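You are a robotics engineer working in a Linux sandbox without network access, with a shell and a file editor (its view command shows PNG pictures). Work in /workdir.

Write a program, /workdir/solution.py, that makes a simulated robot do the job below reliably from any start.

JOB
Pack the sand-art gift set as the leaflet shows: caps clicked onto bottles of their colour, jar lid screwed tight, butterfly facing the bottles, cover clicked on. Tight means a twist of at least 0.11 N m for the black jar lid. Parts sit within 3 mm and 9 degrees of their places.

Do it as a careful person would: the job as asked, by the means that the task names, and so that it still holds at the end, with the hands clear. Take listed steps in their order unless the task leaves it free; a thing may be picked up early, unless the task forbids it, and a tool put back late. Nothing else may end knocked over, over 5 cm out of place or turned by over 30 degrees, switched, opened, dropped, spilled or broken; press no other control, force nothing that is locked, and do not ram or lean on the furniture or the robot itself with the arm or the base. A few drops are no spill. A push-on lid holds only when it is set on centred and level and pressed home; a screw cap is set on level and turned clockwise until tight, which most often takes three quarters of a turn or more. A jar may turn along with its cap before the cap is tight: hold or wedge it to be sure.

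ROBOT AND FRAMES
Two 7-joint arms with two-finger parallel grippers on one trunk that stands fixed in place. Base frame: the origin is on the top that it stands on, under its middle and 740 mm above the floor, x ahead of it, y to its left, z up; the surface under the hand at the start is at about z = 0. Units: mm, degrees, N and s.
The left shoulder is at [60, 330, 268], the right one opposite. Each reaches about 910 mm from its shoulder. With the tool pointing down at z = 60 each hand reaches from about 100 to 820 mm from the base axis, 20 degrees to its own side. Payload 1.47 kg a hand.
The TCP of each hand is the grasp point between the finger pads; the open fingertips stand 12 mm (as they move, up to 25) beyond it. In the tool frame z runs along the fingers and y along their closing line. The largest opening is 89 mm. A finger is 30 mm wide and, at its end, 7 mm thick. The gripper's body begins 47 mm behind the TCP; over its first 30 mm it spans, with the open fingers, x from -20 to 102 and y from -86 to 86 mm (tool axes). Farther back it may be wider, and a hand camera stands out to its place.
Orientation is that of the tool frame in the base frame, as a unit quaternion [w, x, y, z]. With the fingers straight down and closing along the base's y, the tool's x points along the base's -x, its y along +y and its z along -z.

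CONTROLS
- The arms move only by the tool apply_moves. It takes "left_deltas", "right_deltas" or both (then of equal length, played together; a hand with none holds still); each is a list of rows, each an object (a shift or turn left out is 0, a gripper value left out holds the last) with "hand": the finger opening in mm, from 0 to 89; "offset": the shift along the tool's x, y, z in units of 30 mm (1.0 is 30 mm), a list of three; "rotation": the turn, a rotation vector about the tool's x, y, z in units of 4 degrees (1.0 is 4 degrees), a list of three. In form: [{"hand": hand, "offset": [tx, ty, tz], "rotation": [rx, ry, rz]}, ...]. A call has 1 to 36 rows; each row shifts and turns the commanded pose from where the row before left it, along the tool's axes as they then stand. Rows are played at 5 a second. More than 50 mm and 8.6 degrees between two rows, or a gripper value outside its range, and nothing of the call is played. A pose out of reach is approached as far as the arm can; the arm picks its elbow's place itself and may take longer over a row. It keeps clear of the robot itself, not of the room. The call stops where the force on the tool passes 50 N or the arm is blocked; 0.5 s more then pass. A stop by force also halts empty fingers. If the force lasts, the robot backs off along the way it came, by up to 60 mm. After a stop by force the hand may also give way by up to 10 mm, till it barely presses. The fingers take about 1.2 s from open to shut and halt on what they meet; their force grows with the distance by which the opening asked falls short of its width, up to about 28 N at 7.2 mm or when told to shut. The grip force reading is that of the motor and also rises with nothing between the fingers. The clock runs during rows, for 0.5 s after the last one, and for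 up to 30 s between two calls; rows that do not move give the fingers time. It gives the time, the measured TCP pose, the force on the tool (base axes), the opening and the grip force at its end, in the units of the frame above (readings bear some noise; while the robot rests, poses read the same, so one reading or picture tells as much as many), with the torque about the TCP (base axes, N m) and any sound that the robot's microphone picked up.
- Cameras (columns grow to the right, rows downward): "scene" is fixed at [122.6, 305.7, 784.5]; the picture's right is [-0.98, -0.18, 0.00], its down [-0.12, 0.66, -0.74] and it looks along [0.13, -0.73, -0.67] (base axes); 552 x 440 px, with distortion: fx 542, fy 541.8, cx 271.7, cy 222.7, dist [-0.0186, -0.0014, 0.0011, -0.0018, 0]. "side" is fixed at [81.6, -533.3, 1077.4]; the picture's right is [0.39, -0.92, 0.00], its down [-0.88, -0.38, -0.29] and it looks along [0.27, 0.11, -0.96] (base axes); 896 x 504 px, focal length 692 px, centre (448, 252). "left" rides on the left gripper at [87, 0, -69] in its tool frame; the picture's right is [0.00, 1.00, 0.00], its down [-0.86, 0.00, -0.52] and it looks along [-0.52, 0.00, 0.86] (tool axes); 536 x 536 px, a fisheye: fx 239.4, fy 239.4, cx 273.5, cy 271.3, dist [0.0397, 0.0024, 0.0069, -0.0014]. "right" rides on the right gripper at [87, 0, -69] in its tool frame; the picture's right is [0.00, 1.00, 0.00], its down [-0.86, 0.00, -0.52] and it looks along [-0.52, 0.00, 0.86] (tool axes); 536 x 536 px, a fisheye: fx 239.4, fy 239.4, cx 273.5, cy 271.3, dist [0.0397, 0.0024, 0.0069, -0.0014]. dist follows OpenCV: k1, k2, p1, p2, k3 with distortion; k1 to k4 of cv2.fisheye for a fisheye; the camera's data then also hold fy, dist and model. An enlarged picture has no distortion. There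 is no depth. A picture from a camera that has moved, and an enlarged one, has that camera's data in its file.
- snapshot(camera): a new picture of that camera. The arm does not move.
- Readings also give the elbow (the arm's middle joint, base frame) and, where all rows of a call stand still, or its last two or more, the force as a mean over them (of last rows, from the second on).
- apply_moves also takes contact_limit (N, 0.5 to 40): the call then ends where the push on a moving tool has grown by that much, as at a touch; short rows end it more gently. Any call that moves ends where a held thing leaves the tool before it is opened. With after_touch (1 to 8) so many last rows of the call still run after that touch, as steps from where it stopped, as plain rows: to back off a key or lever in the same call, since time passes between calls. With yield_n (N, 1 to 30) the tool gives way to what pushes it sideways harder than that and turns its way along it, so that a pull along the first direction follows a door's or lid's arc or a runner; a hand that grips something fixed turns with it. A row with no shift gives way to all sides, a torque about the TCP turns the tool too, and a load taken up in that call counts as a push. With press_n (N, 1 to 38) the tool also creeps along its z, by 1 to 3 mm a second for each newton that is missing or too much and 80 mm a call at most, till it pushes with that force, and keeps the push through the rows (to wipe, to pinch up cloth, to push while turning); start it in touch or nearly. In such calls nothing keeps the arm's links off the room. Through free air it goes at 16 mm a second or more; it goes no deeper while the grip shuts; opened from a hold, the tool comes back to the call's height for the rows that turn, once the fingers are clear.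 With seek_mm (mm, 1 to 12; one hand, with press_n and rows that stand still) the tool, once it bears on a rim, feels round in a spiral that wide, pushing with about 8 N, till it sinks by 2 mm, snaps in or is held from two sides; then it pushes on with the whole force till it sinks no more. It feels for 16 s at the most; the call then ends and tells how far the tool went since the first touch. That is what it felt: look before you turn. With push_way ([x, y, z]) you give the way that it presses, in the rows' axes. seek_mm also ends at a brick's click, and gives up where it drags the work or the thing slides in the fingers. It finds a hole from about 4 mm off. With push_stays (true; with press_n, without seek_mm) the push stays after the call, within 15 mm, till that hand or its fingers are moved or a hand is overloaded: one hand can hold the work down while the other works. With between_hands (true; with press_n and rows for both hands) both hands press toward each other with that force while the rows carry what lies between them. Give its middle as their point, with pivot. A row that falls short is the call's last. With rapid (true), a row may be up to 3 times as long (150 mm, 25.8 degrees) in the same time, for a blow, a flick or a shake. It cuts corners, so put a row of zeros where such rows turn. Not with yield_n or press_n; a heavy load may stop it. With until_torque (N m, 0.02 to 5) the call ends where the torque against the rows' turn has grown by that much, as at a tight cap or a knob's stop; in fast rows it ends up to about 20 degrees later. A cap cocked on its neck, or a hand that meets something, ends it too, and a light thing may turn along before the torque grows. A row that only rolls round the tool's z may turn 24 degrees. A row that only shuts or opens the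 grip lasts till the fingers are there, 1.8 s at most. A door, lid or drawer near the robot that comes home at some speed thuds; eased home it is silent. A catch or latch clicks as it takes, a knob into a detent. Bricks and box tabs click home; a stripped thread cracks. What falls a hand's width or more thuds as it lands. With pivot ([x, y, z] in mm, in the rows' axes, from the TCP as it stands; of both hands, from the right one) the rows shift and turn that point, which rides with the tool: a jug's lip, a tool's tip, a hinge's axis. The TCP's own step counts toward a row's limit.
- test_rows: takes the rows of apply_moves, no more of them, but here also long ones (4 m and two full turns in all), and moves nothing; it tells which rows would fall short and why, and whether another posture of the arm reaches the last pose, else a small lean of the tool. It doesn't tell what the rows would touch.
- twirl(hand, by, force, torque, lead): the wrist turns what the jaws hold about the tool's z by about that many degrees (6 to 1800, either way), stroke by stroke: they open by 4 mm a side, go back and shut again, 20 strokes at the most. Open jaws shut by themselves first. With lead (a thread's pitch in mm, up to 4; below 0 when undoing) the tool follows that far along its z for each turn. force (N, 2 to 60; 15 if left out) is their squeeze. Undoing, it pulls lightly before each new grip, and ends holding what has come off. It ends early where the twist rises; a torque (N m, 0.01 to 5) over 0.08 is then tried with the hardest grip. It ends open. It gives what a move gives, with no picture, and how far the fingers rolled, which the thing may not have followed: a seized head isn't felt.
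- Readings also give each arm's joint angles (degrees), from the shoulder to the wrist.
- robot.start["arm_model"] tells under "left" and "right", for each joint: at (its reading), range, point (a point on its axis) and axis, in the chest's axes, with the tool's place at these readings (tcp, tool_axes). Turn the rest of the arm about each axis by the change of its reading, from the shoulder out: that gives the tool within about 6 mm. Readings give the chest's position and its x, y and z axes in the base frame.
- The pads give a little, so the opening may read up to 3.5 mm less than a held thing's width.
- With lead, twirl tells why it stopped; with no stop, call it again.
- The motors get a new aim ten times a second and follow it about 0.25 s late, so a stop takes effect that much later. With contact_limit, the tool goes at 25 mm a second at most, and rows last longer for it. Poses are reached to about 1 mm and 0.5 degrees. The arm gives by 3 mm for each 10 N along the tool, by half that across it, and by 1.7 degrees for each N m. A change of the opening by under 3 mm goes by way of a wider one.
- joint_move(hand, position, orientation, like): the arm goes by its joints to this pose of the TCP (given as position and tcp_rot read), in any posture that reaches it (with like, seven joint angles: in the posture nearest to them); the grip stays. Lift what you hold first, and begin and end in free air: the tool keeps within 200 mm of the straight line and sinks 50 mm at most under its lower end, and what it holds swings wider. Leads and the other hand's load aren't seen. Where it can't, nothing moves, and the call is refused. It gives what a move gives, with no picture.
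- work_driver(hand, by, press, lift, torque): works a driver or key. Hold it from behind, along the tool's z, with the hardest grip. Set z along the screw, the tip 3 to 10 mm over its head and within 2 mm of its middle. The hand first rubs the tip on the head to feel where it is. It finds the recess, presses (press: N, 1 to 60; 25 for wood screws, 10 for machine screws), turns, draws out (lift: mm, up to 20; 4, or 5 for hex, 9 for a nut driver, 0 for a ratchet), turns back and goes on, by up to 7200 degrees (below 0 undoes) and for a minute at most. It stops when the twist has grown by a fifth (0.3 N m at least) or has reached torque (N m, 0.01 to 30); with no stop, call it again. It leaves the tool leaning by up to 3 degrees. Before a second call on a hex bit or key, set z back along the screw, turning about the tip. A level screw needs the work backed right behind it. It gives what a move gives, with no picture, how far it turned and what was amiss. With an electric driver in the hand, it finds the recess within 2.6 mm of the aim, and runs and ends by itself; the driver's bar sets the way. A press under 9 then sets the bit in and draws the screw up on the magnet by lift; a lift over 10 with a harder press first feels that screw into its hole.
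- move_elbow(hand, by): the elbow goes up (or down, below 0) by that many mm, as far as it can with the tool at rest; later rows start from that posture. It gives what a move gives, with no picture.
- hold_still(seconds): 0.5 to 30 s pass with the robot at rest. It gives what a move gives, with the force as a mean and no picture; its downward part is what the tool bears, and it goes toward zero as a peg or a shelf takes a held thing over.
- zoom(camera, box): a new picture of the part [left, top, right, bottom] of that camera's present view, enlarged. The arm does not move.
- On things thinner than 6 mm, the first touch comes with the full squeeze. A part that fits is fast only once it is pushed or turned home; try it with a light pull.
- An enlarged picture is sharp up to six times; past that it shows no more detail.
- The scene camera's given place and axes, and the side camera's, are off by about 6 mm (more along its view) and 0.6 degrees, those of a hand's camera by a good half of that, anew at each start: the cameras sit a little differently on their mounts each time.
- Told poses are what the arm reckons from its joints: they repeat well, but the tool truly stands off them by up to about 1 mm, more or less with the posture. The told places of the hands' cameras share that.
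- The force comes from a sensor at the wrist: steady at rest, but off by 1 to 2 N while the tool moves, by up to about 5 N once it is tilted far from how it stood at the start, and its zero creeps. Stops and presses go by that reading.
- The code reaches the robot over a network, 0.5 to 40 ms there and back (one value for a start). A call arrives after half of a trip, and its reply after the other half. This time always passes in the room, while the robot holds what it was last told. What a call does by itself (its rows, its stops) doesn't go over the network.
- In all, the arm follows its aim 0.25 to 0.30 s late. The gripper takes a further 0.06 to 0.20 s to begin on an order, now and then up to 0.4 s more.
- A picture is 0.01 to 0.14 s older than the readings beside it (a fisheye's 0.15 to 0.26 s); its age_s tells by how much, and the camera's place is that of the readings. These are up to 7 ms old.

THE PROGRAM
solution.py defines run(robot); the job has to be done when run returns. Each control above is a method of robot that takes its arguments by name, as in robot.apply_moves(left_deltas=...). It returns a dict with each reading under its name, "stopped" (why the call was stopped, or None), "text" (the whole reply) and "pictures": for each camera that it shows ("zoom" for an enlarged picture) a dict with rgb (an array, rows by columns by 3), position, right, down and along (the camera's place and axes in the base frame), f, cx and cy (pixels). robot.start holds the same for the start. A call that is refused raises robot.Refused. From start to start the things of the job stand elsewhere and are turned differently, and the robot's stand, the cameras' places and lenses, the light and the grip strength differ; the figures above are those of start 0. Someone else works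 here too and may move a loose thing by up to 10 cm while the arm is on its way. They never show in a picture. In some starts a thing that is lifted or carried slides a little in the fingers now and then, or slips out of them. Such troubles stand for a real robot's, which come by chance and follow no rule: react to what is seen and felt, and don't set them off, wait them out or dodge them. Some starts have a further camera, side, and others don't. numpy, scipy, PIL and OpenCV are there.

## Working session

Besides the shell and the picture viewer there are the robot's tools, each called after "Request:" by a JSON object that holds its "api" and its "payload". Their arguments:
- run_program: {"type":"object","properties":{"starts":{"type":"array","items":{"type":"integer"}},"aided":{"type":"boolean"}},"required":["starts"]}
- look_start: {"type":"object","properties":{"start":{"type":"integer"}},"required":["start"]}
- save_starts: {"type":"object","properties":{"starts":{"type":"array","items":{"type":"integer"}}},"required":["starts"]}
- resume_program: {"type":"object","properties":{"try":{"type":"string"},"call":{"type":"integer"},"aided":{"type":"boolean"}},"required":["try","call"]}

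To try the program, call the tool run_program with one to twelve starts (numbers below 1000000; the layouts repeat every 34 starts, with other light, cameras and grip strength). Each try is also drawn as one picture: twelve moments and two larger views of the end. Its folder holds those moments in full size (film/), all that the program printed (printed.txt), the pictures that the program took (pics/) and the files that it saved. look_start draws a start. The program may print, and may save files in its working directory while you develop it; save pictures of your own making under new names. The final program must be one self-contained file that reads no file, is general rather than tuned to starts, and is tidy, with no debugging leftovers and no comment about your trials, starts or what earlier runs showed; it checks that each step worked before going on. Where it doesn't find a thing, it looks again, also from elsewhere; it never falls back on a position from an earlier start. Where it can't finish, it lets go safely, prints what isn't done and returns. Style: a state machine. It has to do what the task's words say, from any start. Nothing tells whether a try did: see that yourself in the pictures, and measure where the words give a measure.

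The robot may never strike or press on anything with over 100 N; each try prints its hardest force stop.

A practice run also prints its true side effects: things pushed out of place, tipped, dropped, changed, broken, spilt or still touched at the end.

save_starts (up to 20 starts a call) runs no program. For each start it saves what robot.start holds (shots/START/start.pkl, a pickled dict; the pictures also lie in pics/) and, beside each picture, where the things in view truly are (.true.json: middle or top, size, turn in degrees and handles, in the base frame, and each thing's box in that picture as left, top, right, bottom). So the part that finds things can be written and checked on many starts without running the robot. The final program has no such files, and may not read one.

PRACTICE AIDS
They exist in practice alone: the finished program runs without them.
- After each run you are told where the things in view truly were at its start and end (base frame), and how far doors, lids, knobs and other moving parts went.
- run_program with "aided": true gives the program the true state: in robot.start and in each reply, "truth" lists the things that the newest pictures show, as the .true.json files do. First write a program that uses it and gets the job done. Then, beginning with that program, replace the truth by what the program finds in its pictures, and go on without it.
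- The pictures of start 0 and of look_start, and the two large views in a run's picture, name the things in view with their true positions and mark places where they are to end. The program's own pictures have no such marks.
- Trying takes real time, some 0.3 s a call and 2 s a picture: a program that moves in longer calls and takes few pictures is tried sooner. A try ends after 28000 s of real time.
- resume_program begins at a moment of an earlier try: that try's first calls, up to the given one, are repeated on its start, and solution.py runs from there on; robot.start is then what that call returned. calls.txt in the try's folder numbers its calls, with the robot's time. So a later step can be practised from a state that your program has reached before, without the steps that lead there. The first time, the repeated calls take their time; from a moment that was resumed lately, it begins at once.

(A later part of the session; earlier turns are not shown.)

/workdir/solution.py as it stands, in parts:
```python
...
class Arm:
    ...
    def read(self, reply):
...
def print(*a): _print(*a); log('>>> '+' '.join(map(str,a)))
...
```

View /workdir/runs/042_start320/film.png

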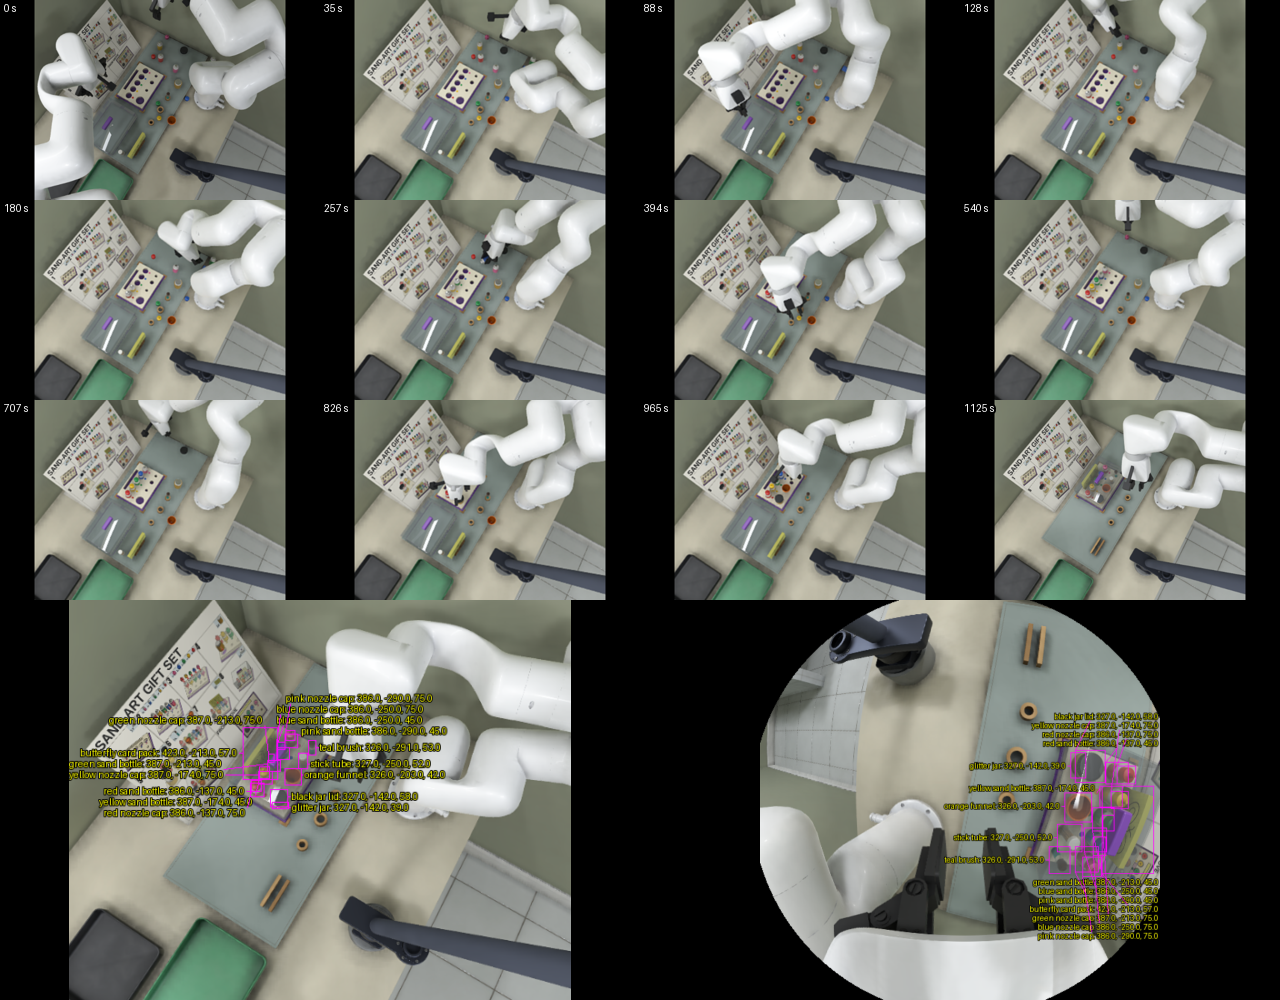

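```bash
cd /workdir && cat src/40_views.py src/45_shapes.py src/48_fitting.py
```

```text
# ---------------------------------------------------------------- pictures

IMAGE_CIRCLE = 270


def camera_on(tool, mount_error):
    return tool @ CAMERA_MOUNT @ Pose(mount_error[:3], turn(mount_error[3:]))


def in_sight(eye, points, solids):
    clear = np.ones(np.shape(points)[:-1], bool)
    for solid in solids:
        clear &= ~solid.hides(eye, points)
    return clear


class View:
    """A picture from a hand's camera. Its place follows from the tool's and the mounting error."""

    def __init__(self, picture, position, width, mount_error):
        self.rgb = picture["rgb"].astype(np.float32)
        axes = np.column_stack([picture["right"], picture["down"], picture["along"]])
        self.tool = Pose(position, Rotation.from_matrix(axes).as_matrix() @ CAMERA_MOUNT.R.T)
        self.pose = camera_on(self.tool, mount_error)
        self.hand = hand_solids(self.tool, width)
        self.focal = np.array([picture["f"], picture.get("fy", picture["f"])])
        self.centre = np.array([picture["cx"], picture["cy"]])
        self.bend = picture["dist"] if picture.get("model") == "fisheye" else None

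    def frames(self, pixels):
        inside = np.all((pixels > 4) & (pixels < len(self.rgb) - 4), -1)
        return inside if self.bend is None else inside & (np.linalg.norm(pixels - self.centre, axis=-1) < IMAGE_CIRCLE)

    def sees(self, points, solids=()):
        """Which points lie in the picture, hidden neither by the hand nor by the solids."""
        return self.frames(self.project(points)) & in_sight(self.pose.p, points, [*self.hand, *solids])

    def stretch(self, angle):
        return 1 + sum(k * angle ** (2 * i + 2) for i, k in enumerate(self.bend))

    def project(self, points):
        q = self.pose.local(points)
        if self.bend is None:
            return q[..., :2] / np.maximum(q[..., 2:], 1e-3) * self.focal + self.centre
        off_axis = np.maximum(np.hypot(q[..., :1], q[..., 1:2]), 1e-9)
        angle = np.arctan2(off_axis, q[..., 2:])
        return q[..., :2] / off_axis * angle * self.stretch(angle) * self.focal + self.centre

    def rays(self, pixels):
        flat = (np.asarray(pixels, float) - self.centre) / self.focal
        if self.bend is None:
            return unit(np.concatenate([flat, np.ones_like(flat[..., :1])], -1)) @ self.pose.R.T
        angle = bent = np.linalg.norm(flat, axis=-1, keepdims=True)
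        for _ in range(6):
            angle = bent / self.stretch(angle)
        return np.concatenate([unit(flat) * np.sin(angle), np.cos(angle)], -1) @ self.pose.R.T

    def on_level(self, pixels, z):
        rays = self.rays(pixels)
        return self.pose.p + rays * (z - self.pose.p[2]) / rays[..., 2:]

    def colours(self, pixels, image=None):
        """The picture's values at these pixels; zero outside it."""
        image = self.rgb if image is None else image
        flat = np.reshape(pixels, (-1, 2)).astype(np.float32)
        rows = np.vstack([flat, np.zeros((256 - len(flat) % 256, 2), np.float32)]).reshape(-1, 256, 2)
        values = cv2.remap(image, rows, None, cv2.INTER_LINEAR).reshape((-1,) + image.shape[2:])
        return values[:len(flat)].reshape(np.shape(pixels)[:-1] + image.shape[2:])
# ---------------------------------------------------------------- the shapes of the parts

Hold = namedtuple("Hold", "pose width cost")  # the part's pose in the tool frame, and the fingers' opening
Skin = namedtuple("Skin", "points normals paints")  # the normals' lengths are areas
POOR_HOLD = 120  # what it costs to hold a part by a second band


class Turned:
    """A part that is round about its z axis.

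    Each ring is (z, radius, paint up to the next ring). The fingers take it within a band (z, z,
    width), best the first. It can rest at the tilts in rests, and it rights itself when it is let go
    leaning by up to lean degrees. It is brought home with the tool up to steepest degrees off its axis.
    """

    yaws = [0]

    def __init__(self, rings, bands, rests, grooves=(), lean=0, steepest=60):
        self.z, self.r = (np.array([ring[k] for ring in rings], float) for k in (0, 1))
        self.paints = [ring[2] for ring in rings[:-1]]
        self.normals = unit(np.column_stack([np.diff(self.z), -np.diff(self.r)]))
        self.bands, self.rests, self.grooves, self.lean, self.steepest = bands, rests, grooves, lean, steepest
        self.height, self.radius = self.z[-1], self.r.max()
        self.middle = np.array([0, 0, self.height / 2])
        self.size = np.hypot(self.radius, self.height / 2)
        around = heading(np.arange(0, 360, 22.5))
        self.outline = (self.r[:, None, None] * around + self.z[:, None, None] * UP).reshape(-1, 3)
        self.balls = np.array([(0, 0, z, self.radius)
                               for z in np.linspace(self.radius / 2, self.height - self.radius / 2, 5)])

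    def radius_at(self, z):
        return np.interp(z, self.z + np.arange(len(self.z)) * 1e-6, self.r, -1, -1)

    def solids(self, pose):
        """Cylinders that cover it; nothing may pass under the overhang of an upright part."""
        rises = np.nonzero(np.diff(self.z) > 0)[0]
        radii = np.maximum(self.r[rises], self.r[rises + 1])
        if pose.tilt < 10:
            radii = np.maximum.accumulate(radii[::-1])[::-1]
        return [Solid.cylinder(pose, r, self.z[rises[radii == r][0]], self.z[rises[radii == r][-1] + 1])
                for r in np.unique(radii)]

    @cached_property
    def holds(self):
        """The ways to hold it: by its side at any pitch, or by its two ends."""
        found = [hold._replace(cost=hold.cost + POOR_HOLD * k)
                 for k, band in enumerate(self.bands) for hold in self.side_holds(*band)]
        if 90 in self.rests:
            for side, across, depth in product((-1, 1), range(-12, 13, 3), (3, 5, 8)):
                R = np.column_stack([side * Y, side * UP, X])
                place = self.middle + R @ (across, 0, depth - fingertip(self.height))
                found.append(Hold(Pose(place, R).inverse(), self.height, 40 + abs(across) - depth))
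        return found

    def side_holds(self, low, high, width):
        zs, tip = np.arange(low + 0.25, high, 0.5), fingertip(width)
        wanted, step = min(high - low - 1, 20), 1.5 if high - low < 20 else 3
        for pitch, across in product(range(-170, 181, 10), np.arange(-15, 15.1, 3)):
            R = tool_axes(0, pitch)
            for along in np.arange(low - 21, high + 21, step):
                pose = Pose(np.array([across, 0, along]) - R[:, 2] * (tip - 6), R).inverse()
                x, _, z = pose.at(zs[:, None] * UP).T
                inset = np.minimum(15 - np.abs(x), tip - z)
                held = (inset > 2) & (z > tip - 38)
                if held.sum() < 8 or inset[held].max() * width < 36:
                    continue
                sideways, wide, deep = pose.at(self.outline).T
                in_palm = (abs(sideways) < 24) & (deep < tip - 42)
                in_fingers = (abs(sideways) < 16) & (abs(wide) > width / 2 + 1.5) & (deep < tip + 1)
                if not np.any(in_palm | in_fingers):
                    yield Hold(pose, width, 40 * max(1 - held.sum() / 2 / wanted, 0) + 4 * max(7 - inset[held].max(), 0)
                               + 0.4 * abs(x[held].mean()) + 0.2 * abs(zs[held].mean() - self.height / 2))

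    @cached_property
    def pinches(self):
        """Ways to pinch it between any two spots that face each other, askew too."""
        lengths = np.append(0, np.cumsum(np.hypot(np.diff(self.z), np.diff(self.r))))
        z, r = (np.interp(np.union1d(lengths, np.arange(0, lengths[-1], 1.5)), lengths, a) for a in (self.z, self.r))
        surface = (r[:, None, None] * heading(np.arange(0, 360, 7.5)) + z[:, None, None] * UP).reshape(-1, 3)
        found = []
        for skew, pitch in product(range(-90, 91, 10), range(0, 360, 15)):
            R = spin(1, pitch) @ spin(0, skew)
            x, y, z = R @ surface.T
            for across, tip in product(np.arange(x.min() - 9, x.max() + 9, 4), z.min() + np.arange(4, 26, 2)):
                inset = np.minimum(15 - np.abs(x - across), tip - z)
                low, high = y[inset > -1].min(initial=99), y[inset > -1].max(initial=-99)
                a, b = (inset > 1.5) & (y < low + 0.9), (inset > 1.5) & (y > high - 0.9)
                if a.any() and b.any() and 10 < high - low < 72:
                    width = np.round(high - low)
                    slant = np.hypot(x[a, None] - x[b], z[a, None] - z[b]).min() / width
                    depth = min(inset[(inset > -1) & (abs(y - side) < 0.3)].max() for side in (low, high))
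                    if slant < 0.4:
                        found.append(Hold(Pose((-across, -(low + high) / 2, fingertip(width) - tip), R), width,
                                          120 * slant + 4 * max(6 - depth, 0) ** 2))
        return found

    def twins(self, pose, step=15):
        """The poses that look the same as this one, the first with its y level."""
        R = spin(2, np.degrees(np.arctan2(pose.axis[1], pose.axis[0]))) @ spin(1, pose.tilt)
        return [Pose(pose.p, R @ own) for own in spin(2, np.arange(0, 360, step))]

    def can_seat(self, hold):
        """Whether it can be brought home in this hold: by its first band, and leaning little enough."""
        return hold.width == self.bands[0][2] and angle_between(hold.pose.axis, -UP) < self.steepest + 1

    @cached_property
    def skin(self):
        spacing, found = np.sqrt(self.radius * (self.radius + self.height)) / 6, []
        for i, (outward, upward) in enumerate(self.normals):
            length = np.hypot(self.z[i + 1] - self.z[i], self.r[i + 1] - self.r[i])
            rows = int(np.ceil(length / spacing))
            for k in range(rows):
                z, r = (a[i] + (a[i + 1] - a[i]) * (k + 0.5) / rows for a in (self.z, self.r))
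                count = max(int(2 * np.pi * r / spacing), 3)
                area = length / rows * 2 * np.pi * r / count
                found += [(r * out + z * UP, (outward * out + upward * UP) * area, self.paints[i])
                          for out in heading((np.arange(count) + k / 2) * 360 / count)]
        return Skin(*map(np.array, zip(*found)))

    def edges(self, eye):
        """Points and directions of the edges that show from the eye, all in the part's frame."""
        away, bearing = np.hypot(*eye[:2]), np.degrees(np.arctan2(eye[1], eye[0]))
        found = [circle((0, 0, z), r) for z, r in self.grooves if (eye[2] - z) * (z - self.height / 2) > 0]
        for i, (outward, upward) in enumerate(self.normals):
            lean = self.r[i] * outward - upward * (eye[2] - self.z[i])
            if abs(lean) < outward * away and self.z[i + 1] - self.z[i] > 2:
                for side in (-1, 1):
                    out = heading(bearing + side * np.degrees(np.arccos(lean / outward / away)))
                    found.append(segment(*(self.r[j] * out + self.z[j] * UP for j in (i, i + 1))))
            if i:
                ring, along = circle((0, 0, self.z[i]), self.r[i])
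                sight = unit(eye - ring)
                facing = [n[0] * np.sum(unit(ring * [1, 1, 0]) * sight, 1) + n[1] * sight[:, 2] > 0
                          for n in self.normals[i - 1:i + 1]]
                marked = self.paints[i] != self.paints[i - 1] or self.normals[i] @ self.normals[i - 1] < 0.4
                shows = facing[0] | facing[1] if marked else facing[0] ^ facing[1]
                found.append((ring[shows], along[shows]))
        points, directions = map(np.vstack, zip(*found))
        path = points[:, None] + unit(eye - points)[:, None] * np.arange(1.5, 60, 2)[:, None]
        shows = np.all(np.hypot(path[..., 0], path[..., 1]) > self.radius_at(path[..., 2]) - 0.3, 1)
        return points[shows], directions[shows]


class Cased(Turned):
    """A round part with a clear wall. It is known by what shows through."""

    def __init__(self, rings, content, **handling):
        super().__init__(rings, **handling)
        seen = Turned(content, **handling)
        self.skin, self.edges = seen.skin, seen.edges


class Slab:
    """A part that is known by a painted box, which the fingers take across its x from above.

    The box stands on a clear body, if there is one. Its +x face is painted back.
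    """

    lean, steepest = 0, 20

    def __init__(self, size, rests, back="own", body=(0, 0, 0), chamfer=0.0):
        self.half, self.rests, self.back, self.chamfer = np.array(size) / 2, rests, back, chamfer
        self.height, self.size = body[2] + size[2], np.linalg.norm(self.half)
        self.middle = np.array([0, 0, self.height - self.half[2]])
        self.yaws = range(0, 360, 15)
        self.boxes = [(self.middle - self.half, self.middle + self.half)]
        if body[2]:
            self.boxes.append((np.array(body) * [-0.5, -0.5, 0], np.array(body) * [0.5, 0.5, 1]))
        self.outline = np.array([corner for box in self.boxes for corner in product(*zip(*box))])
        low, high = self.boxes[-1]
        steps = [np.linspace(a + 6, b - 6, int((b - a) / 22) + 1) for a, b in zip(low, high)]
        self.balls = np.array([(*p, 9) for p in product(*steps) if np.any((p < low + 7) | (p > high - 7))])

    def solids(self, pose):
        return [Solid(pose, *box) for box in self.boxes]

    @cached_property
    def holds(self):
        width, found = 2 * self.half[0], []
        depth = min(2 * self.half[2] - 3, 26)
        for yaw, pitch in product((90, 270), range(-40, 41, 10)):
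            R = tool_axes(yaw, pitch)
            tips = (self.height - depth + 15 * abs(R[2, 0])) * UP
            found.append(Hold(Pose(tips - R[:, 2] * fingertip(width), R).inverse(), width, 0.5 * abs(pitch)))
        return found

    def twins(self, pose, step=180):
        return [pose] + [Pose(pose.p, pose.R @ spin(2, 180))] * (self.back == "own")

    def can_seat(self, hold):
        return angle_between(hold.pose.axis, -UP) < self.steepest + 1

    @cached_property
    def skin(self):
        found = []
        for k, side in product(range(3), (-1, 1)):
            counts = np.where(np.arange(3) == k, 1, np.ceil(self.half * 12 / self.size).clip(3)).astype(int)
            normal = side * np.eye(3)[k]
            area = 4 * self.half.prod() / self.half[k] / counts.prod()
            found += [(self.middle + self.half * (normal + (2 * np.array(cell) + 1) / counts - 1), normal * area,
                       self.back if normal[0] > 0 else "own") for cell in np.ndindex(*counts)]
        return Skin(*map(np.array, zip(*found)))

    def edges(self, eye):
        found, half = [], self.half - self.chamfer
        for signs in product((-1, 0, 1), repeat=3):
            along, middle = 1 - np.abs(signs), self.middle + half * signs
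            if along.sum() == 1 and np.any((eye - middle) * signs > 0):
                found.append(segment(middle - half * along, middle + half * along))
        return tuple(map(np.vstack, zip(*found)))


def circle(centre, radius):
    angles = np.linspace(0, 360, int(radius * 4) + 4, endpoint=False)
    return np.array(centre) + radius * heading(angles), heading(angles + 90)


def segment(a, b):
    points = np.linspace(a, b, int(np.linalg.norm(b - a) / 1.5) + 2)[1:-1]
    return points, np.tile(unit(b - a), (len(points), 1))


BOTTLE = Turned([(0, 0, "own"), (0, 12.5, "own"), (1.5, 14, "own"), (37, 14, "white"), (40, 14, "white"),
                 (44, 11.3, "white"), (44, 7.4, "white"), (51.5, 7.4, "white"), (53, 6.2, "foil"), (53, 0, "")],
                bands=[(2, 40, 28)], rests=(0, 90), lean=8)
CAP = Turned([(0, 0, "own"), (0, 11, "own"), (13, 11, "own"), (15.5, 4, "own"), (25, 2.2, "own"), (25, 0, "")],
             bands=[(0, 13, 22), (16, 25, 6.5)], rests=(0, 90, 127), grooves=[(0, 7.8)], lean=25, steepest=20)
JAR = Turned([(0, 0, "own"), (0, 17.3, "own"), (1.5, 19, "own"), (34, 19, "own"), (34, 15.8, "foil"),
              (42, 15.5, "foil"), (42, 0, "")], bands=[(2, 34, 38)], rests=(0, 90, 180), lean=15)
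LID = Turned([(0, 0, "own"), (0, 20.2, "own"), (11.3, 20.2, "own"), (12, 19.5, "gloss"), (12, 0, "")],
             bands=[(0, 11.5, 40.4)], rests=(0, 90, 180), grooves=[(0, 16.5)], lean=30, steepest=20)
FUNNEL = Turned([(0, 0, "own"), (0, 6.3, "own"), (14, 6.3, "own"), (14, 10.5, "own"),
                 (35, 20, "own"), (44, 20, "own"), (44, 0, "")],
                bands=[(35, 44, 40)], rests=(0, 68, 180), grooves=[(44, 18)])
TUBE = Cased([(0, 0, "plain"), (0, 8, "plain"), (1, 9, "plain"), (68, 9, "plain"), (68, 0, "")],
             content=[(1, 0, "plain"), (1, 7.2, "own"), (60, 7.2, "plain"), (60, 9.1, "white"), (68, 9.1, "white"),
                      (68, 0, "")], bands=[(2, 68, 18)], rests=(0, 90))
BRUSH = Turned([(0, 0, "own"), (0, 6.4, "own"), (41, 6.4, "foil"), (52, 6.6, "bristles"), (64, 8, "bristles"),
                (70, 4.5, "bristles"), (70, 0, "")], bands=[(46, 70, 16)], rests=(0, 91))
CARD = Slab((12, 118, 77), rests=(0, 90), back="plain")
COVER = Slab((16, 60, 18), rests=(0,), body=(148, 208, 85), chamfer=0.5)
# ---------------------------------------------------------------- fitting shapes to pictures


def edge_strengths(view, pixels, across):
    """How sharply the colour changes at even steps across each edge point."""
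    colours = view.colours(pixels[:, None] + across[:, None] * EDGE_STEPS[:, None])
    level = colours.mean(-1, keepdims=True)
    shade = np.concatenate([level, 2 * (colours - level)], -1) / (level.mean(1, keepdims=True) + 40)
    strength = np.linalg.norm(ndimage.gaussian_filter1d(shade, 1.5, axis=1, order=1), axis=-1)
    return np.maximum(strength - 0.7 * ndimage.uniform_filter1d(strength, 13, axis=1), 0)


EDGE_STEPS = np.linspace(-1, 1, 61)


def fit_edges(views, shape, place, spread, reach=6.0, rounds=4, solids=()):
    """Finds the numbers x for which the shape, at place(x, view), lies on the edges in the views.

    Each number is thought to be zero within its spread. Also gives the share of edges that were found.
    """
    spread = np.array(spread, float)
    x, share = np.zeros(len(spread)), 0.0
    for span in np.geomspace(reach, 1.8, rounds):
        slopes, strengths = [], []
        for view in views:
            pose = place(x, view)
            points, directions = shape.edges(pose.local(view.pose.p))
            shown = view.sees(pose.at(points), solids)
            points, directions = points[shown], directions[shown]
            if len(points) < 10:
                continue
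            pixels = view.project(pose.at(points))
            normals = unit(view.project(pose.at(points + 0.1 * directions)) - pixels)[:, ::-1] * [1, -1]
            scale = view.focal[0] / np.linalg.norm(pose.at(points) - view.pose.p, axis=1, keepdims=True)
            moved = [view.project(place(x + 0.01 * step, view).at(points)) for step in np.eye(len(x))]
            slopes.append(np.sum((moved - pixels) * normals, -1).T / scale / 0.01)
            strengths.append(edge_strengths(view, pixels, normals * scale * span))
        if not slopes:
            return x, 0.0
        slopes, strengths, offsets = np.vstack(slopes), np.vstack(strengths), EDGE_STEPS * span
        strengths = (strengths / (strengths + 0.02)) ** 2
        change = np.zeros(len(x))
        for blur in np.geomspace(span / 2.5, span / 8, 14):
            near = strengths * np.exp(-0.5 * ((offsets - (slopes @ change)[:, None]) / blur) ** 2)
            mass = near.sum(1)
            weights, aims = mass / (mass + 0.15), near @ offsets / (mass + 1e-9)
            prior = np.diag((2 * blur / spread) ** 2)
            change = np.linalg.solve(slopes.T * weights @ slopes + prior, slopes.T @ (weights * aims) - prior @ x)
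        x, share = x + change, np.mean(np.minimum(near.max(1) / 0.15, 1))
    return x, share
```

```bash
cd /workdir && cat src/52_finding.py; cat dev/build.py
```

```text
# ---------------------------------------------------------------- finding parts by their paint

# Hue, saturation and brightness are four numbers each: no, yes, yes, no. A paint may also look like its sheen.
Paint = namedtuple("Paint", "hue saturation brightness weight sheen", defaults=[None])
ANY, LIT = (-999, -998, 998, 999), (0.05, 0.25, 98, 99)
PAINTS = {
    "red": Paint((-8, -1, 11, 18), (0.15, 0.45, 2, 3), LIT, 1),
    "orange": Paint((10, 16, 28, 34), (0.55, 0.75, 2, 3), LIT, 1),
    "sticks": Paint((18, 28, 41, 50), (0.12, 0.25, 0.45, 0.58), (0.1, 0.3, 1.15, 1.5), 1),
    "gold": Paint((30, 38, 49, 56), (0.17, 0.45, 2, 3), LIT, 1),
    "yellow": Paint((35, 41, 51, 56), (0.25, 0.58, 2, 3), LIT, 1),
    "lime": Paint((50, 55, 65, 72), (0.2, 0.38, 2, 3), LIT, 1),
    "green": Paint((82, 104, 150, 165), (0.12, 0.31, 2, 3), LIT, 1),
    "teal": Paint((155, 167, 187, 198), (0.18, 0.45, 2, 3), LIT, 1),
    "blue": Paint((198, 210, 235, 248), (0.1, 0.34, 2, 3), LIT, 1),
    "purple": Paint((248, 260, 290, 300), (0.14, 0.32, 2, 3), LIT, 1),
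    "pink": Paint((-56, -42, -7, 1), (0.1, 0.32, 2, 3), LIT, 1),
    "black": Paint(ANY, (-2, -1, 0.15, 0.4), (-2, -1, 0.42, 0.95), 1),
    "gloss": Paint(ANY, (-2, -1, 0.15, 0.4), (-2, -1, 0.42, 0.95), 1, "grey"),
    "grey": Paint(ANY, (-2, -1, 0.15, 0.4), (-2, -1, 0.6, 1.3), 0),
    "bristles": Paint((-15, 5, 35, 55), (0.05, 0.2, 0.45, 0.6), (-2, -1, 0.6, 0.95), 0.5),
    "white": Paint(ANY, (-2, -1, 0.05, 0.22), (0.35, 1.15, 98, 99), 0.3),
    "foil": Paint(ANY, (-2, -1, 0.2, 0.4), ANY, 0),
    "plain": Paint(ANY, ANY, ANY, 0),
}
MAT_TINT = np.array([0.94, 1.0, 0.98])
Match = namedtuple("Match", "score share pose")  # the area that fits the paints, in all and as a share


def white_point(views, room):
    """The colour that grey has in these views, judged by the mat."""
    grid = room.tray.at(level_grid(*np.array(MAT)[:, :2], MAT_TOP, 10)).reshape(-1, 3)
    seen = [view.colours(view.project(grid[view.sees(grid, room.furniture)])) for view in views]
    return (np.median(np.vstack(seen), 0) / MAT_TINT).astype(np.float32)


class Evidence:
    """What a view says for or against a paint at each pixel."""

    def __init__(self, view, white):
        self.view, self.maps, self.masks = view, {}, {}
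        size = len(view.rgb)
        hsv = cv2.cvtColor(cv2.GaussianBlur(view.rgb, (0, 0), 0.7 if view.bend is not None else 2) / white,
                           cv2.COLOR_RGB2HSV)
        pixels = np.stack(np.meshgrid(*[np.arange(1.5, size, 4)] * 2), -1)
        self.far = view.pose.p + 3000 * view.rays(pixels)
        self.inside = view.frames(pixels)
        hsv[..., 0] -= 360 * (hsv[..., 0] > 303)
        hsv[..., 2] /= np.median(hsv[2::4, 2::4, 2][view.sees(self.far) | (pixels[..., 1] < 4)])
        self.hsv = hsv

    def votes(self, name):
        if name not in self.maps:
            paint = PAINTS[name]
            votes = np.min([np.interp(self.hsv[..., k], paint[k], (-1, 1, 1, -1)) for k in range(3)], 0)
            votes = np.minimum(votes, votes * paint.weight).astype(np.float32)
            self.maps[name] = np.maximum(votes, self.votes(paint.sheen)) if paint.sheen else votes
        return self.maps[name]

    def free_of(self, solids):
        """Where none of the solids shows."""
        for solid in solids:
            if solid not in self.masks:
                self.masks[solid] = ~solid.hides(self.view.pose.p, self.far)
        free = np.all([self.inside] + [self.masks[solid] for solid in solids], 0)
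        return cv2.resize(free.astype(np.float32), self.hsv.shape[:2])

    def sheet(self, paints, known):
        """A layer of votes for each paint, and a last one for where no known thing shows.

        A known thing, given as (paint, solid), may hide a part, and may pass for one of a like paint.
        """
        known = [*known, *(("black", solid) for solid in self.view.hand)]
        free = self.free_of([solid for _, solid in known])
        layers = [self.votes(paint) * np.where(self.votes(paint) < 0, free, self.free_of(
            [solid for other, solid in known if looks_like(paint, other)])) for paint in paints]
        return np.dstack(layers + [free])


def looks_like(paint, other):
    """Whether a thing in the other paint, or in many (None), can be taken for this paint."""
    if other is None or PAINTS[paint].hue == ANY:
        return True
    a, b = PAINTS[paint].hue, PAINTS[other].hue
    return b != ANY and a[1] < b[3] and b[0] < a[2]


class Finder:
    """Looks for one part in some views."""

    def __init__(self, part, evidence, known, room):
        self.shape, self.room = part.shape, room
        skin = self.shape.skin
        paints, self.layers = np.unique(skin.paints, return_inverse=True)
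        self.own = list(paints).index("own")
        paints = [part.paint if paint == "own" else paint for paint in paints]
        self.gains = np.array([PAINTS[paint].weight for paint in paints])[self.layers]
        self.areas = np.linalg.norm(skin.normals, axis=1)
        self.sheets = [(e.view, e.sheet(paints, known)) for e in evidence]

    def weigh(self, middles, R):
        """For each pose: the area that fits less that which doesn't, and the most that this could be."""
        skin, turned = self.shape.skin, R.transpose(0, 2, 1)
        points, normals = middles[:, None] + (skin.points - self.shape.middle) @ turned, skin.normals @ turned
        score, most = np.zeros((2, len(middles)))
        normals = normals * (self.room.insert.distance(points) > 0)[..., None]
        for view, sheet in self.sheets:
            nearness = min(1, 300 / np.linalg.norm(middles[0] - view.pose.p)) ** 3
            if nearness > 0.15:
                facing = np.sum(normals * unit(view.pose.p - points), -1)
                area = nearness * np.maximum(facing - 0.2 * self.areas, 0)
                values = view.colours(view.project(points), sheet)
                votes = values[:, np.arange(len(self.layers)), self.layers]
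                score += np.sum(area * votes, 1)
                most += np.sum(area * np.maximum(values[..., -1] * self.gains, votes), 1)
        return score, most

    def match(self, pose):
        score, most = self.weigh(pose.at(self.shape.middle)[None], pose.R[None])
        return Match(score[0], score[0] / (most[0] + 30), pose)

    def spots(self, grid, count):
        """The places in the grid above which most of the part's own paint shows."""
        grid = grid + (self.room.floor(grid) + max(self.shape.middle[2] - 12, 10))[..., None] * UP
        amount = 0
        for view, sheet in self.sheets:
            patches = cv2.GaussianBlur(np.maximum(sheet[..., self.own], 0), (0, 0), view.focal[0] / 70)
            amount += view.colours(view.project(grid), patches) * (np.linalg.norm(grid - view.pose.p, axis=-1) < 480)
        peaks = (amount == ndimage.maximum_filter(amount, 9)) & (amount > max(0.1, 0.15 * amount.max()))
        return grid[peaks][np.argsort(-amount[peaks])[:count]]

    def guesses(self, spot):
        """The best resting pose near the spot for each tilt that the part can have."""
        found = []
        for tilt in self.shape.rests + (30,) * (self.shape.lean > 20):
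            yaws = range(0, 360, 30) if tilt % 180 else self.shape.yaws
            shifts = level_grid((-2, -2), (2, 2), 0, 1 if len(yaws) > 1 else 0.4).reshape(-1, 3)
            shifts *= min(self.shape.size / 4, 8)
            R = np.repeat(spin(2, yaws) @ spin(1, tilt), len(shifts), 0)
            middles = spot + np.tile(shifts, (len(yaws), 1))
            middles[:, 2] = self.room.floor(middles) - np.min((self.shape.outline - self.shape.middle) @ R[0, 2])
            scores = self.weigh(middles, R)[0]
            found.append((scores.max(), middles[scores.argmax()], R[scores.argmax()], tilt % 180 == 0))
        return found

    def improve(self, middle, R, level):
        """Climbs from a guess to the best match near it. A level guess stays level and on the ground."""
        rng, x = np.random.default_rng(0), np.zeros(6)
        spread = np.array([4, 4, 0, 0, 0, 8.0] if level else [4, 4, 3, 10, 10, 10.0])
        for _ in range(8):
            tries = x + rng.normal(size=(30 if level else 70, 6)) * spread
            middles, turns = middle + tries[:, :3], turn(tries[:, 3:]) @ R
            scores, most = self.weigh(middles, turns)
            outlines = middles[:, None] + (self.shape.outline - self.shape.middle) @ turns.transpose(0, 2, 1)
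            gaps = clearance(outlines, np.zeros(1), self.room.supports)
            best = tries[np.argsort(0.02 * most * np.minimum(np.abs(gaps), 6) - scores)[:len(tries) // 6]]
            x, spread = best.mean(0), 0.3 * spread + 0.7 * np.sqrt(np.mean((best - x) ** 2, 0))
        return self.match(Pose(middle + x[:3], turn(x[3:]) @ R) @ Pose(-self.shape.middle))

    def search(self, grid, places, tilts):
        """Matches above a level grid: at so many places, with so many tilts each. The best comes first."""
        guesses = [guess for spot in self.spots(grid, places)
                   for guess in sorted(self.guesses(spot), key=lambda guess: -guess[0])[:tilts]]
        least = -0.5 * abs(max([guess[0] for guess in guesses], default=0)) - 200
        matches = [self.improve(*guess[1:]) for guess in guesses if guess[0] > least]
        return sorted((match for match in matches if match.score > 0), key=lambda match: -match.score)


def share_out(offers):
    """Of (part, match) offers, those that explain most while no part has two places and no place two parts."""
    middles = np.array([match.pose.at(part.shape.middle) for part, match in offers])
    near = np.array([clearance(middles[:, None], np.zeros(1), part.shape.solids(match.pose)) < 5
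                     for part, match in offers])
    rivals = np.triu(near | near.T | [[a is b for a, _ in offers] for b, _ in offers], 1)
    pairs = np.eye(len(offers))[np.argwhere(rivals)].sum(1)
    chosen = milp([-match.score * match.share ** 0.5 for _, match in offers], integrality=1, bounds=(0, 1),
                  constraints=(pairs, 0, 1)).x
    return dict(offer for offer, taken in zip(offers, chosen) if taken > 0.5)


def nudged(shape, pose, x):
    """The pose shifted by x[:3] and turned about the shape's middle by x[3:]."""
    return Pose(pose.at(shape.middle) + x[:3], turn(x[3:]) @ pose.R) @ Pose(-shape.middle)


def fit_pose(views, shape, pose, spread, solids=(), reach=5.0):
    """The pose nearby in which the shape lies on the edges in the views, and the share of edges found."""
    x, share = fit_edges(views, shape, lambda x, _: nudged(shape, pose, x), spread, reach, solids=solids)
    return nudged(shape, pose, x), share


ANY_WAY, ON_LEVEL = (4, 4, 4, 10, 10, 10), (4, 4, 0.1, 0.01, 0.01, 10)  # how far a fit may shift and turn a part
SLIGHTLY, IN_SEAT = (1.5, 1.5, 0.1, 0.01, 0.01, 2), (0.5, 0.5, 3, 1, 1, 2)
import glob,sys,re
def source(notes=True):
    s='\n\n'.join(open(f).read().rstrip('\n')+'\n' for f in sorted(glob.glob('/workdir/src/*.py')))
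    s=s.replace('Rotation\n\n\n# ---','Rotation\n\n# ---',1)
    return s if notes else ''.join(l for l in s.splitlines(True) if not l.lstrip().startswith('note('))
if __name__=='__main__':
    open('/workdir/dev/sol.py','w').write(source()+'\n\ndef note(*a,**k): pass\n')
    if len(sys.argv)>1:
        s=source('final' not in sys.argv)
        for f in sys.argv[1:]:
            if f!='final': s+='\n\n'+open(f).read()
        open('/workdir/solution.py','w').write(s)
```

```bash
cd /workdir && for d in runs/042_*; do echo $d; grep -E " stroke" $d/log.txt | tail -3 | cut -c1-220; grep -E " click" $d/log.txt | cut -c1-200 | tail -8; done 2>&1 | head -90
```

```text
runs/042_start309
  stroke press=[ -0.  -0. -10.] until=0.07 turned=149.52 twist=0.01 force=[-1.   1.2  9.1] dz=[ 0.51  0.99 -0.67] q7=78.00 reached=False
  stroke press=[ -0.  -0. -10.] until=0.07 turned=76.80 twist=0.00 force=[-0.1  0.4  0.8] dz=[ 0.61  0.99 -1.77] q7=3.90 reached=True
  stroke press=[ 15.    -0.03 -15.  ] until=0.21 turned=18.44 twist=-0.01 force=[-2.  -0.4  1.4] dz=[ 1.91  0.69 -0.2 ] q7=-54.80 reached=True
  click err[-0.2 -0.2  0. ] tilt 0/2 force=[-1.8 -2.5 12.6] sounds=snap
  click err[-0.2 -0.2 -0.4] tilt 0/1 force=[-4.6 -1.4 13.4] sounds=snap
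  click err[-0.1  0.6  0.9] tilt 1/1 force=[-2.8 -1.6 13.6] sounds=snap
  click err[-0.5  0.1 -0.3] tilt 0/2 force=[-2.3 -1.9 12.9] sounds=snap
  click err[-0.2  0.7 -0.3] tilt 0/2 force=[-4.  -0.2 13. ] sounds=snap
  click [ 417.2 -162.1   18.1] tilt 0 force=[-2.8 -2.  13.3] sounds=snap
runs/042_start315
  stroke press=[ -0.  -0. -10.] until=0.07 turned=149.95 twist=0.01 force=[-0.7 -0.4 10.2] dz=[ 2.04  0.52 -1.31] q7=76.60 reached=False
  stroke press=[ -0.  -0. -10.] until=0.07 turned=92.85 twist=0.00 force=[-0.4 -0.6  1.3] dz=[ 1.84  0.92 -0.81] q7=19.50 reached=True
  stroke press=[ 15.     0.21 -15.  ] until=0.21 turned=27.77 twist=0.00 force=[-2.4 -1.2  2.5] dz=[ 3.34  1.52 -1.33] q7=-46.20 reached=True
  click err[-0.3 -0.8  0.2] tilt 0/2 force=[-3.8 -3.2 12.9] sounds=snap
  click err[ 0.4 -0.2  0.9] tilt 0/1 force=[-3.9 -2.3 13.5] sounds=snap
  click err[ 0.3 -2.4 -1. ] tilt 1/6 force=[-4.2 -2.8 14.5] sounds=snap
  click err[-0.2 -0.1  0.8] tilt 0/1 force=[-2.4 -1.3 13.5] sounds=snap
  click err[-0.3 -1.2 -0.7] tilt 0/1 force=[-3.7 -1.6 12.5] sounds=snap
  click [ 416.5 -163.2   18.3] tilt 0 force=[-4.6 -5.5 13.6] sounds=snap
runs/042_start317
  stroke press=[ -0.  -0. -10.] until=0.07 turned=149.51 twist=0.00 force=[-2.   1.   8.2] dz=[ 1.43  1.29 -2.28] q7=76.20 reached=False
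  stroke press=[ -0.  -0. -10.] until=0.07 turned=114.12 twist=-0.02 force=[-1.  -0.1  1.3] dz=[ 2.03  0.99 -0.08] q7=40.40 reached=True
  stroke press=[ 14.89  -1.8  -15.  ] until=0.21 turned=34.70 twist=-0.02 force=[-2.  -0.5  2.2] dz=[ 2.13 -0.81 -5.4 ] q7=-39.00 reached=True
  click err[-0.3 -1.1  0.4] tilt 0/1 force=[-4.4 -1.7 12.7] sounds=snap
  click err[-0.6 -1.2  0.2] tilt 0/1 force=[-4.3 -1.8 13.8] sounds=snap
  click err[ 0.1 -0.1  0.2] tilt 0/1 force=[-3.9 -1.5 13.1] sounds=snap
  click err[-0.   0.2 -0.3] tilt 0/1 force=[-3.7 -1.1 12.5] sounds=snap
  click err[ 0.5 -0.   0.1] tilt 0/1 force=[-6.1  0.6 15.1] sounds=snap
  click err[   1.3   -0.7 -100.7] tilt 0/0 (old) force=[-6.1 -0.9 12.9] sounds=snap
runs/042_start318
  stroke press=[ -0.  -0. -10.] until=0.07 turned=150.20 twist=0.03 force=[-2.2 -0.1 11.1] dz=[ 1.19  0.73 -1.24] q7=76.40 reached=False
  stroke press=[ -0.  -0. -10.] until=0.07 turned=77.08 twist=0.03 force=[-0.8  0.5  1.3] dz=[0.89 0.63 0.36] q7=5.00 reached=True
  stroke press=[ 13.77  -5.96 -15.  ] until=0.21 turned=18.77 twist=0.03 force=[-1.5 -0.1  2.2] dz=[ 1.59  0.03 -0.04] q7=-52.40 reached=True
  click err[0.6 1.7 0.4] tilt 0/1 force=[-1.8 -1.5 12.2] sounds=snap
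  click err[1.5 0.5 0. ] tilt 0/1 force=[-4.2 -0.6 12.7] sounds=snap
  click err[ 0.3  0.8 -0.2] tilt 0/0 force=[-5.6 -1.1 13.9] sounds=snap
  click err[ 0.8  0.5 -0.2] tilt 0/1 force=[-4.3  0.8 12.9] sounds=snap
  click err[1.  0.8 0.6] tilt 0/1 force=[-2.9 -1.2 14.2] sounds=snap
  click [ 417.8 -313.5   19.3] tilt 0 force=[-4.   0.6 12.5] sounds=snap
runs/042_start320
  stroke press=[ -0.  -0. -10.] until=0.07 turned=150.07 twist=0.02 force=[-1.  -1.3 11.3] dz=[ 1.36  1.22 -0.84] q7=75.30 reached=False
  stroke press=[ -0.  -0. -10.] until=0.07 turned=77.38 twist=0.00 force=[-0.4 -0.1  1.3] dz=[1.26 1.62 0.26] q7=5.00 reached=True
  stroke press=[ 14.9   -1.72 -15.  ] until=0.21 turned=18.91 twist=0.01 force=[-1.6 -0.4  2.1] dz=[ 1.66 -0.08 -2.36] q7=-51.80 reached=True
  click err[ 0.1 -0.7  0.3] tilt 0/1 force=[-3.1 -2.2 14.3] sounds=snap
  click err[ 0.1 -0.6  0.4] tilt 0/2 force=[-3.4 -1.5 13.4] sounds=snap
  click err[ 0.4 -0.3 -0.4] tilt 0/1 force=[-2.7 -1.7 13.2] sounds=snap
  click err[0.1 0.1 0.7] tilt 0/1 force=[-2.7 -1.1 13.8] sounds=snap
  click err[-0.  -0.2 -0.5] tilt 0/1 force=[-3.2 -0.2 12.2] sounds=snap
  click [ 366.7 -212.5   18.7] tilt 0 force=[-3.8 -1.1 11.1] sounds=snap
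runs/042_start321
  stroke press=[ -0.  -0. -10.] until=0.07 turned=149.89 twist=0.02 force=[-4.2 -1.   8.6] dz=[ 1.27  0.75 -0.38] q7=75.70 reached=False
  stroke press=[ -0.  -0. -10.] until=0.07 turned=74.51 twist=0.00 force=[-1.6 -0.4  0.1] dz=[ 0.57  1.05 -1.08] q7=2.50 reached=True
  stroke press=[ 13.79  -5.91 -15.  ] until=0.21 turned=20.63 twist=-0.01 force=[-2.  -0.7  1.4] dz=[ 0.67 -1.35 -3.01] q7=-51.00 reached=True
  click err[-0.2  0.4  0.5] tilt 0/1 force=[-3.7  0.  14.4] sounds=snap
  click err[-0.4 -0.1  0. ] tilt 0/1 force=[-5.1 -0.5 13.5] sounds=snap
  click err[-0.   0.5  0.6] tilt 0/1 force=[-3.4  0.3 12.4] sounds=snap
  click err[-0.   0.9 -0.9] tilt 0/1 force=[-5.4  0.6 16. ] sounds=snap
  click err[-0.3  0.2 -0.8] tilt 0/1 force=[-5.9 -0.7 12.6] sounds=snap
  click [ 416.7 -312.5   19.1] tilt 0 force=[-4.   0.4 14.3] sounds=snap
```

```bash
cd /workdir && python3 dev/build.py final && awk 'length>120 {print FILENAME": "FNR": "length}' solution.py; python3 -m pyflakes solution.py 2>&1 | head; wc solution.py; python3 - <<'E'
import ast,re,collections
s=open('/workdir/solution.py').read()
t=ast.parse(s)
names=collections.Counter(re.findall(r'[A-Za-z_][A-Za-z_0-9]*',s))
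for n in ast.walk(t):
    if isinstance(n,(ast.FunctionDef,ast.ClassDef)) and names[n.name]<2: print('unused def',n.name)
    if isinstance(n,ast.Name) and isinstance(n.ctx,ast.Store) and names[n.id]<2: print('unused name',n.id,n.lineno)
    if isinstance(n,ast.Attribute) and isinstance(n.ctx,ast.Store) and names[n.attr]<2: print('unused attr',n.attr,n.lineno)
for f in ast.walk(t):
    if isinstance(f,ast.FunctionDef):
        st={};ld=set()
        for n in ast.walk(f):
            if isinstance(n,ast.Name):
                if isinstance(n.ctx,ast.Store): st[n.id]=n.lineno
                else: ld.add(n.id)
        for a in f.args.args:
            if a.arg!='self': st.setdefault(a.arg,f.lineno)
        for k,v in st.items():
            if k not in ld and k!='_': print('unused local',f.name,k,v)
E
grep -n -i -E "truth|note|debug|start [0-9]|trial|open\(" solution.py
```

```text
solution.py: 226: 124
solution.py: 553: 123
solution.py: 1330: 121
solution.py: 1738: 123
solution.py: 1863: 121
python3.13: No module named pyflakes
  2107  12913 105551 solution.py
unused def frame_along
unused def __matmul__
unused def __add__
unused def on_level
unused def find_tray
unused def choose
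unused def audit
unused def approach
unused def carry
unused def set_down
unused def release
unused def screw
unused def check
unused def recover
unused def finish
unused attr squeeze 505
unused local twins step 875
unused local edges eye 1029
```

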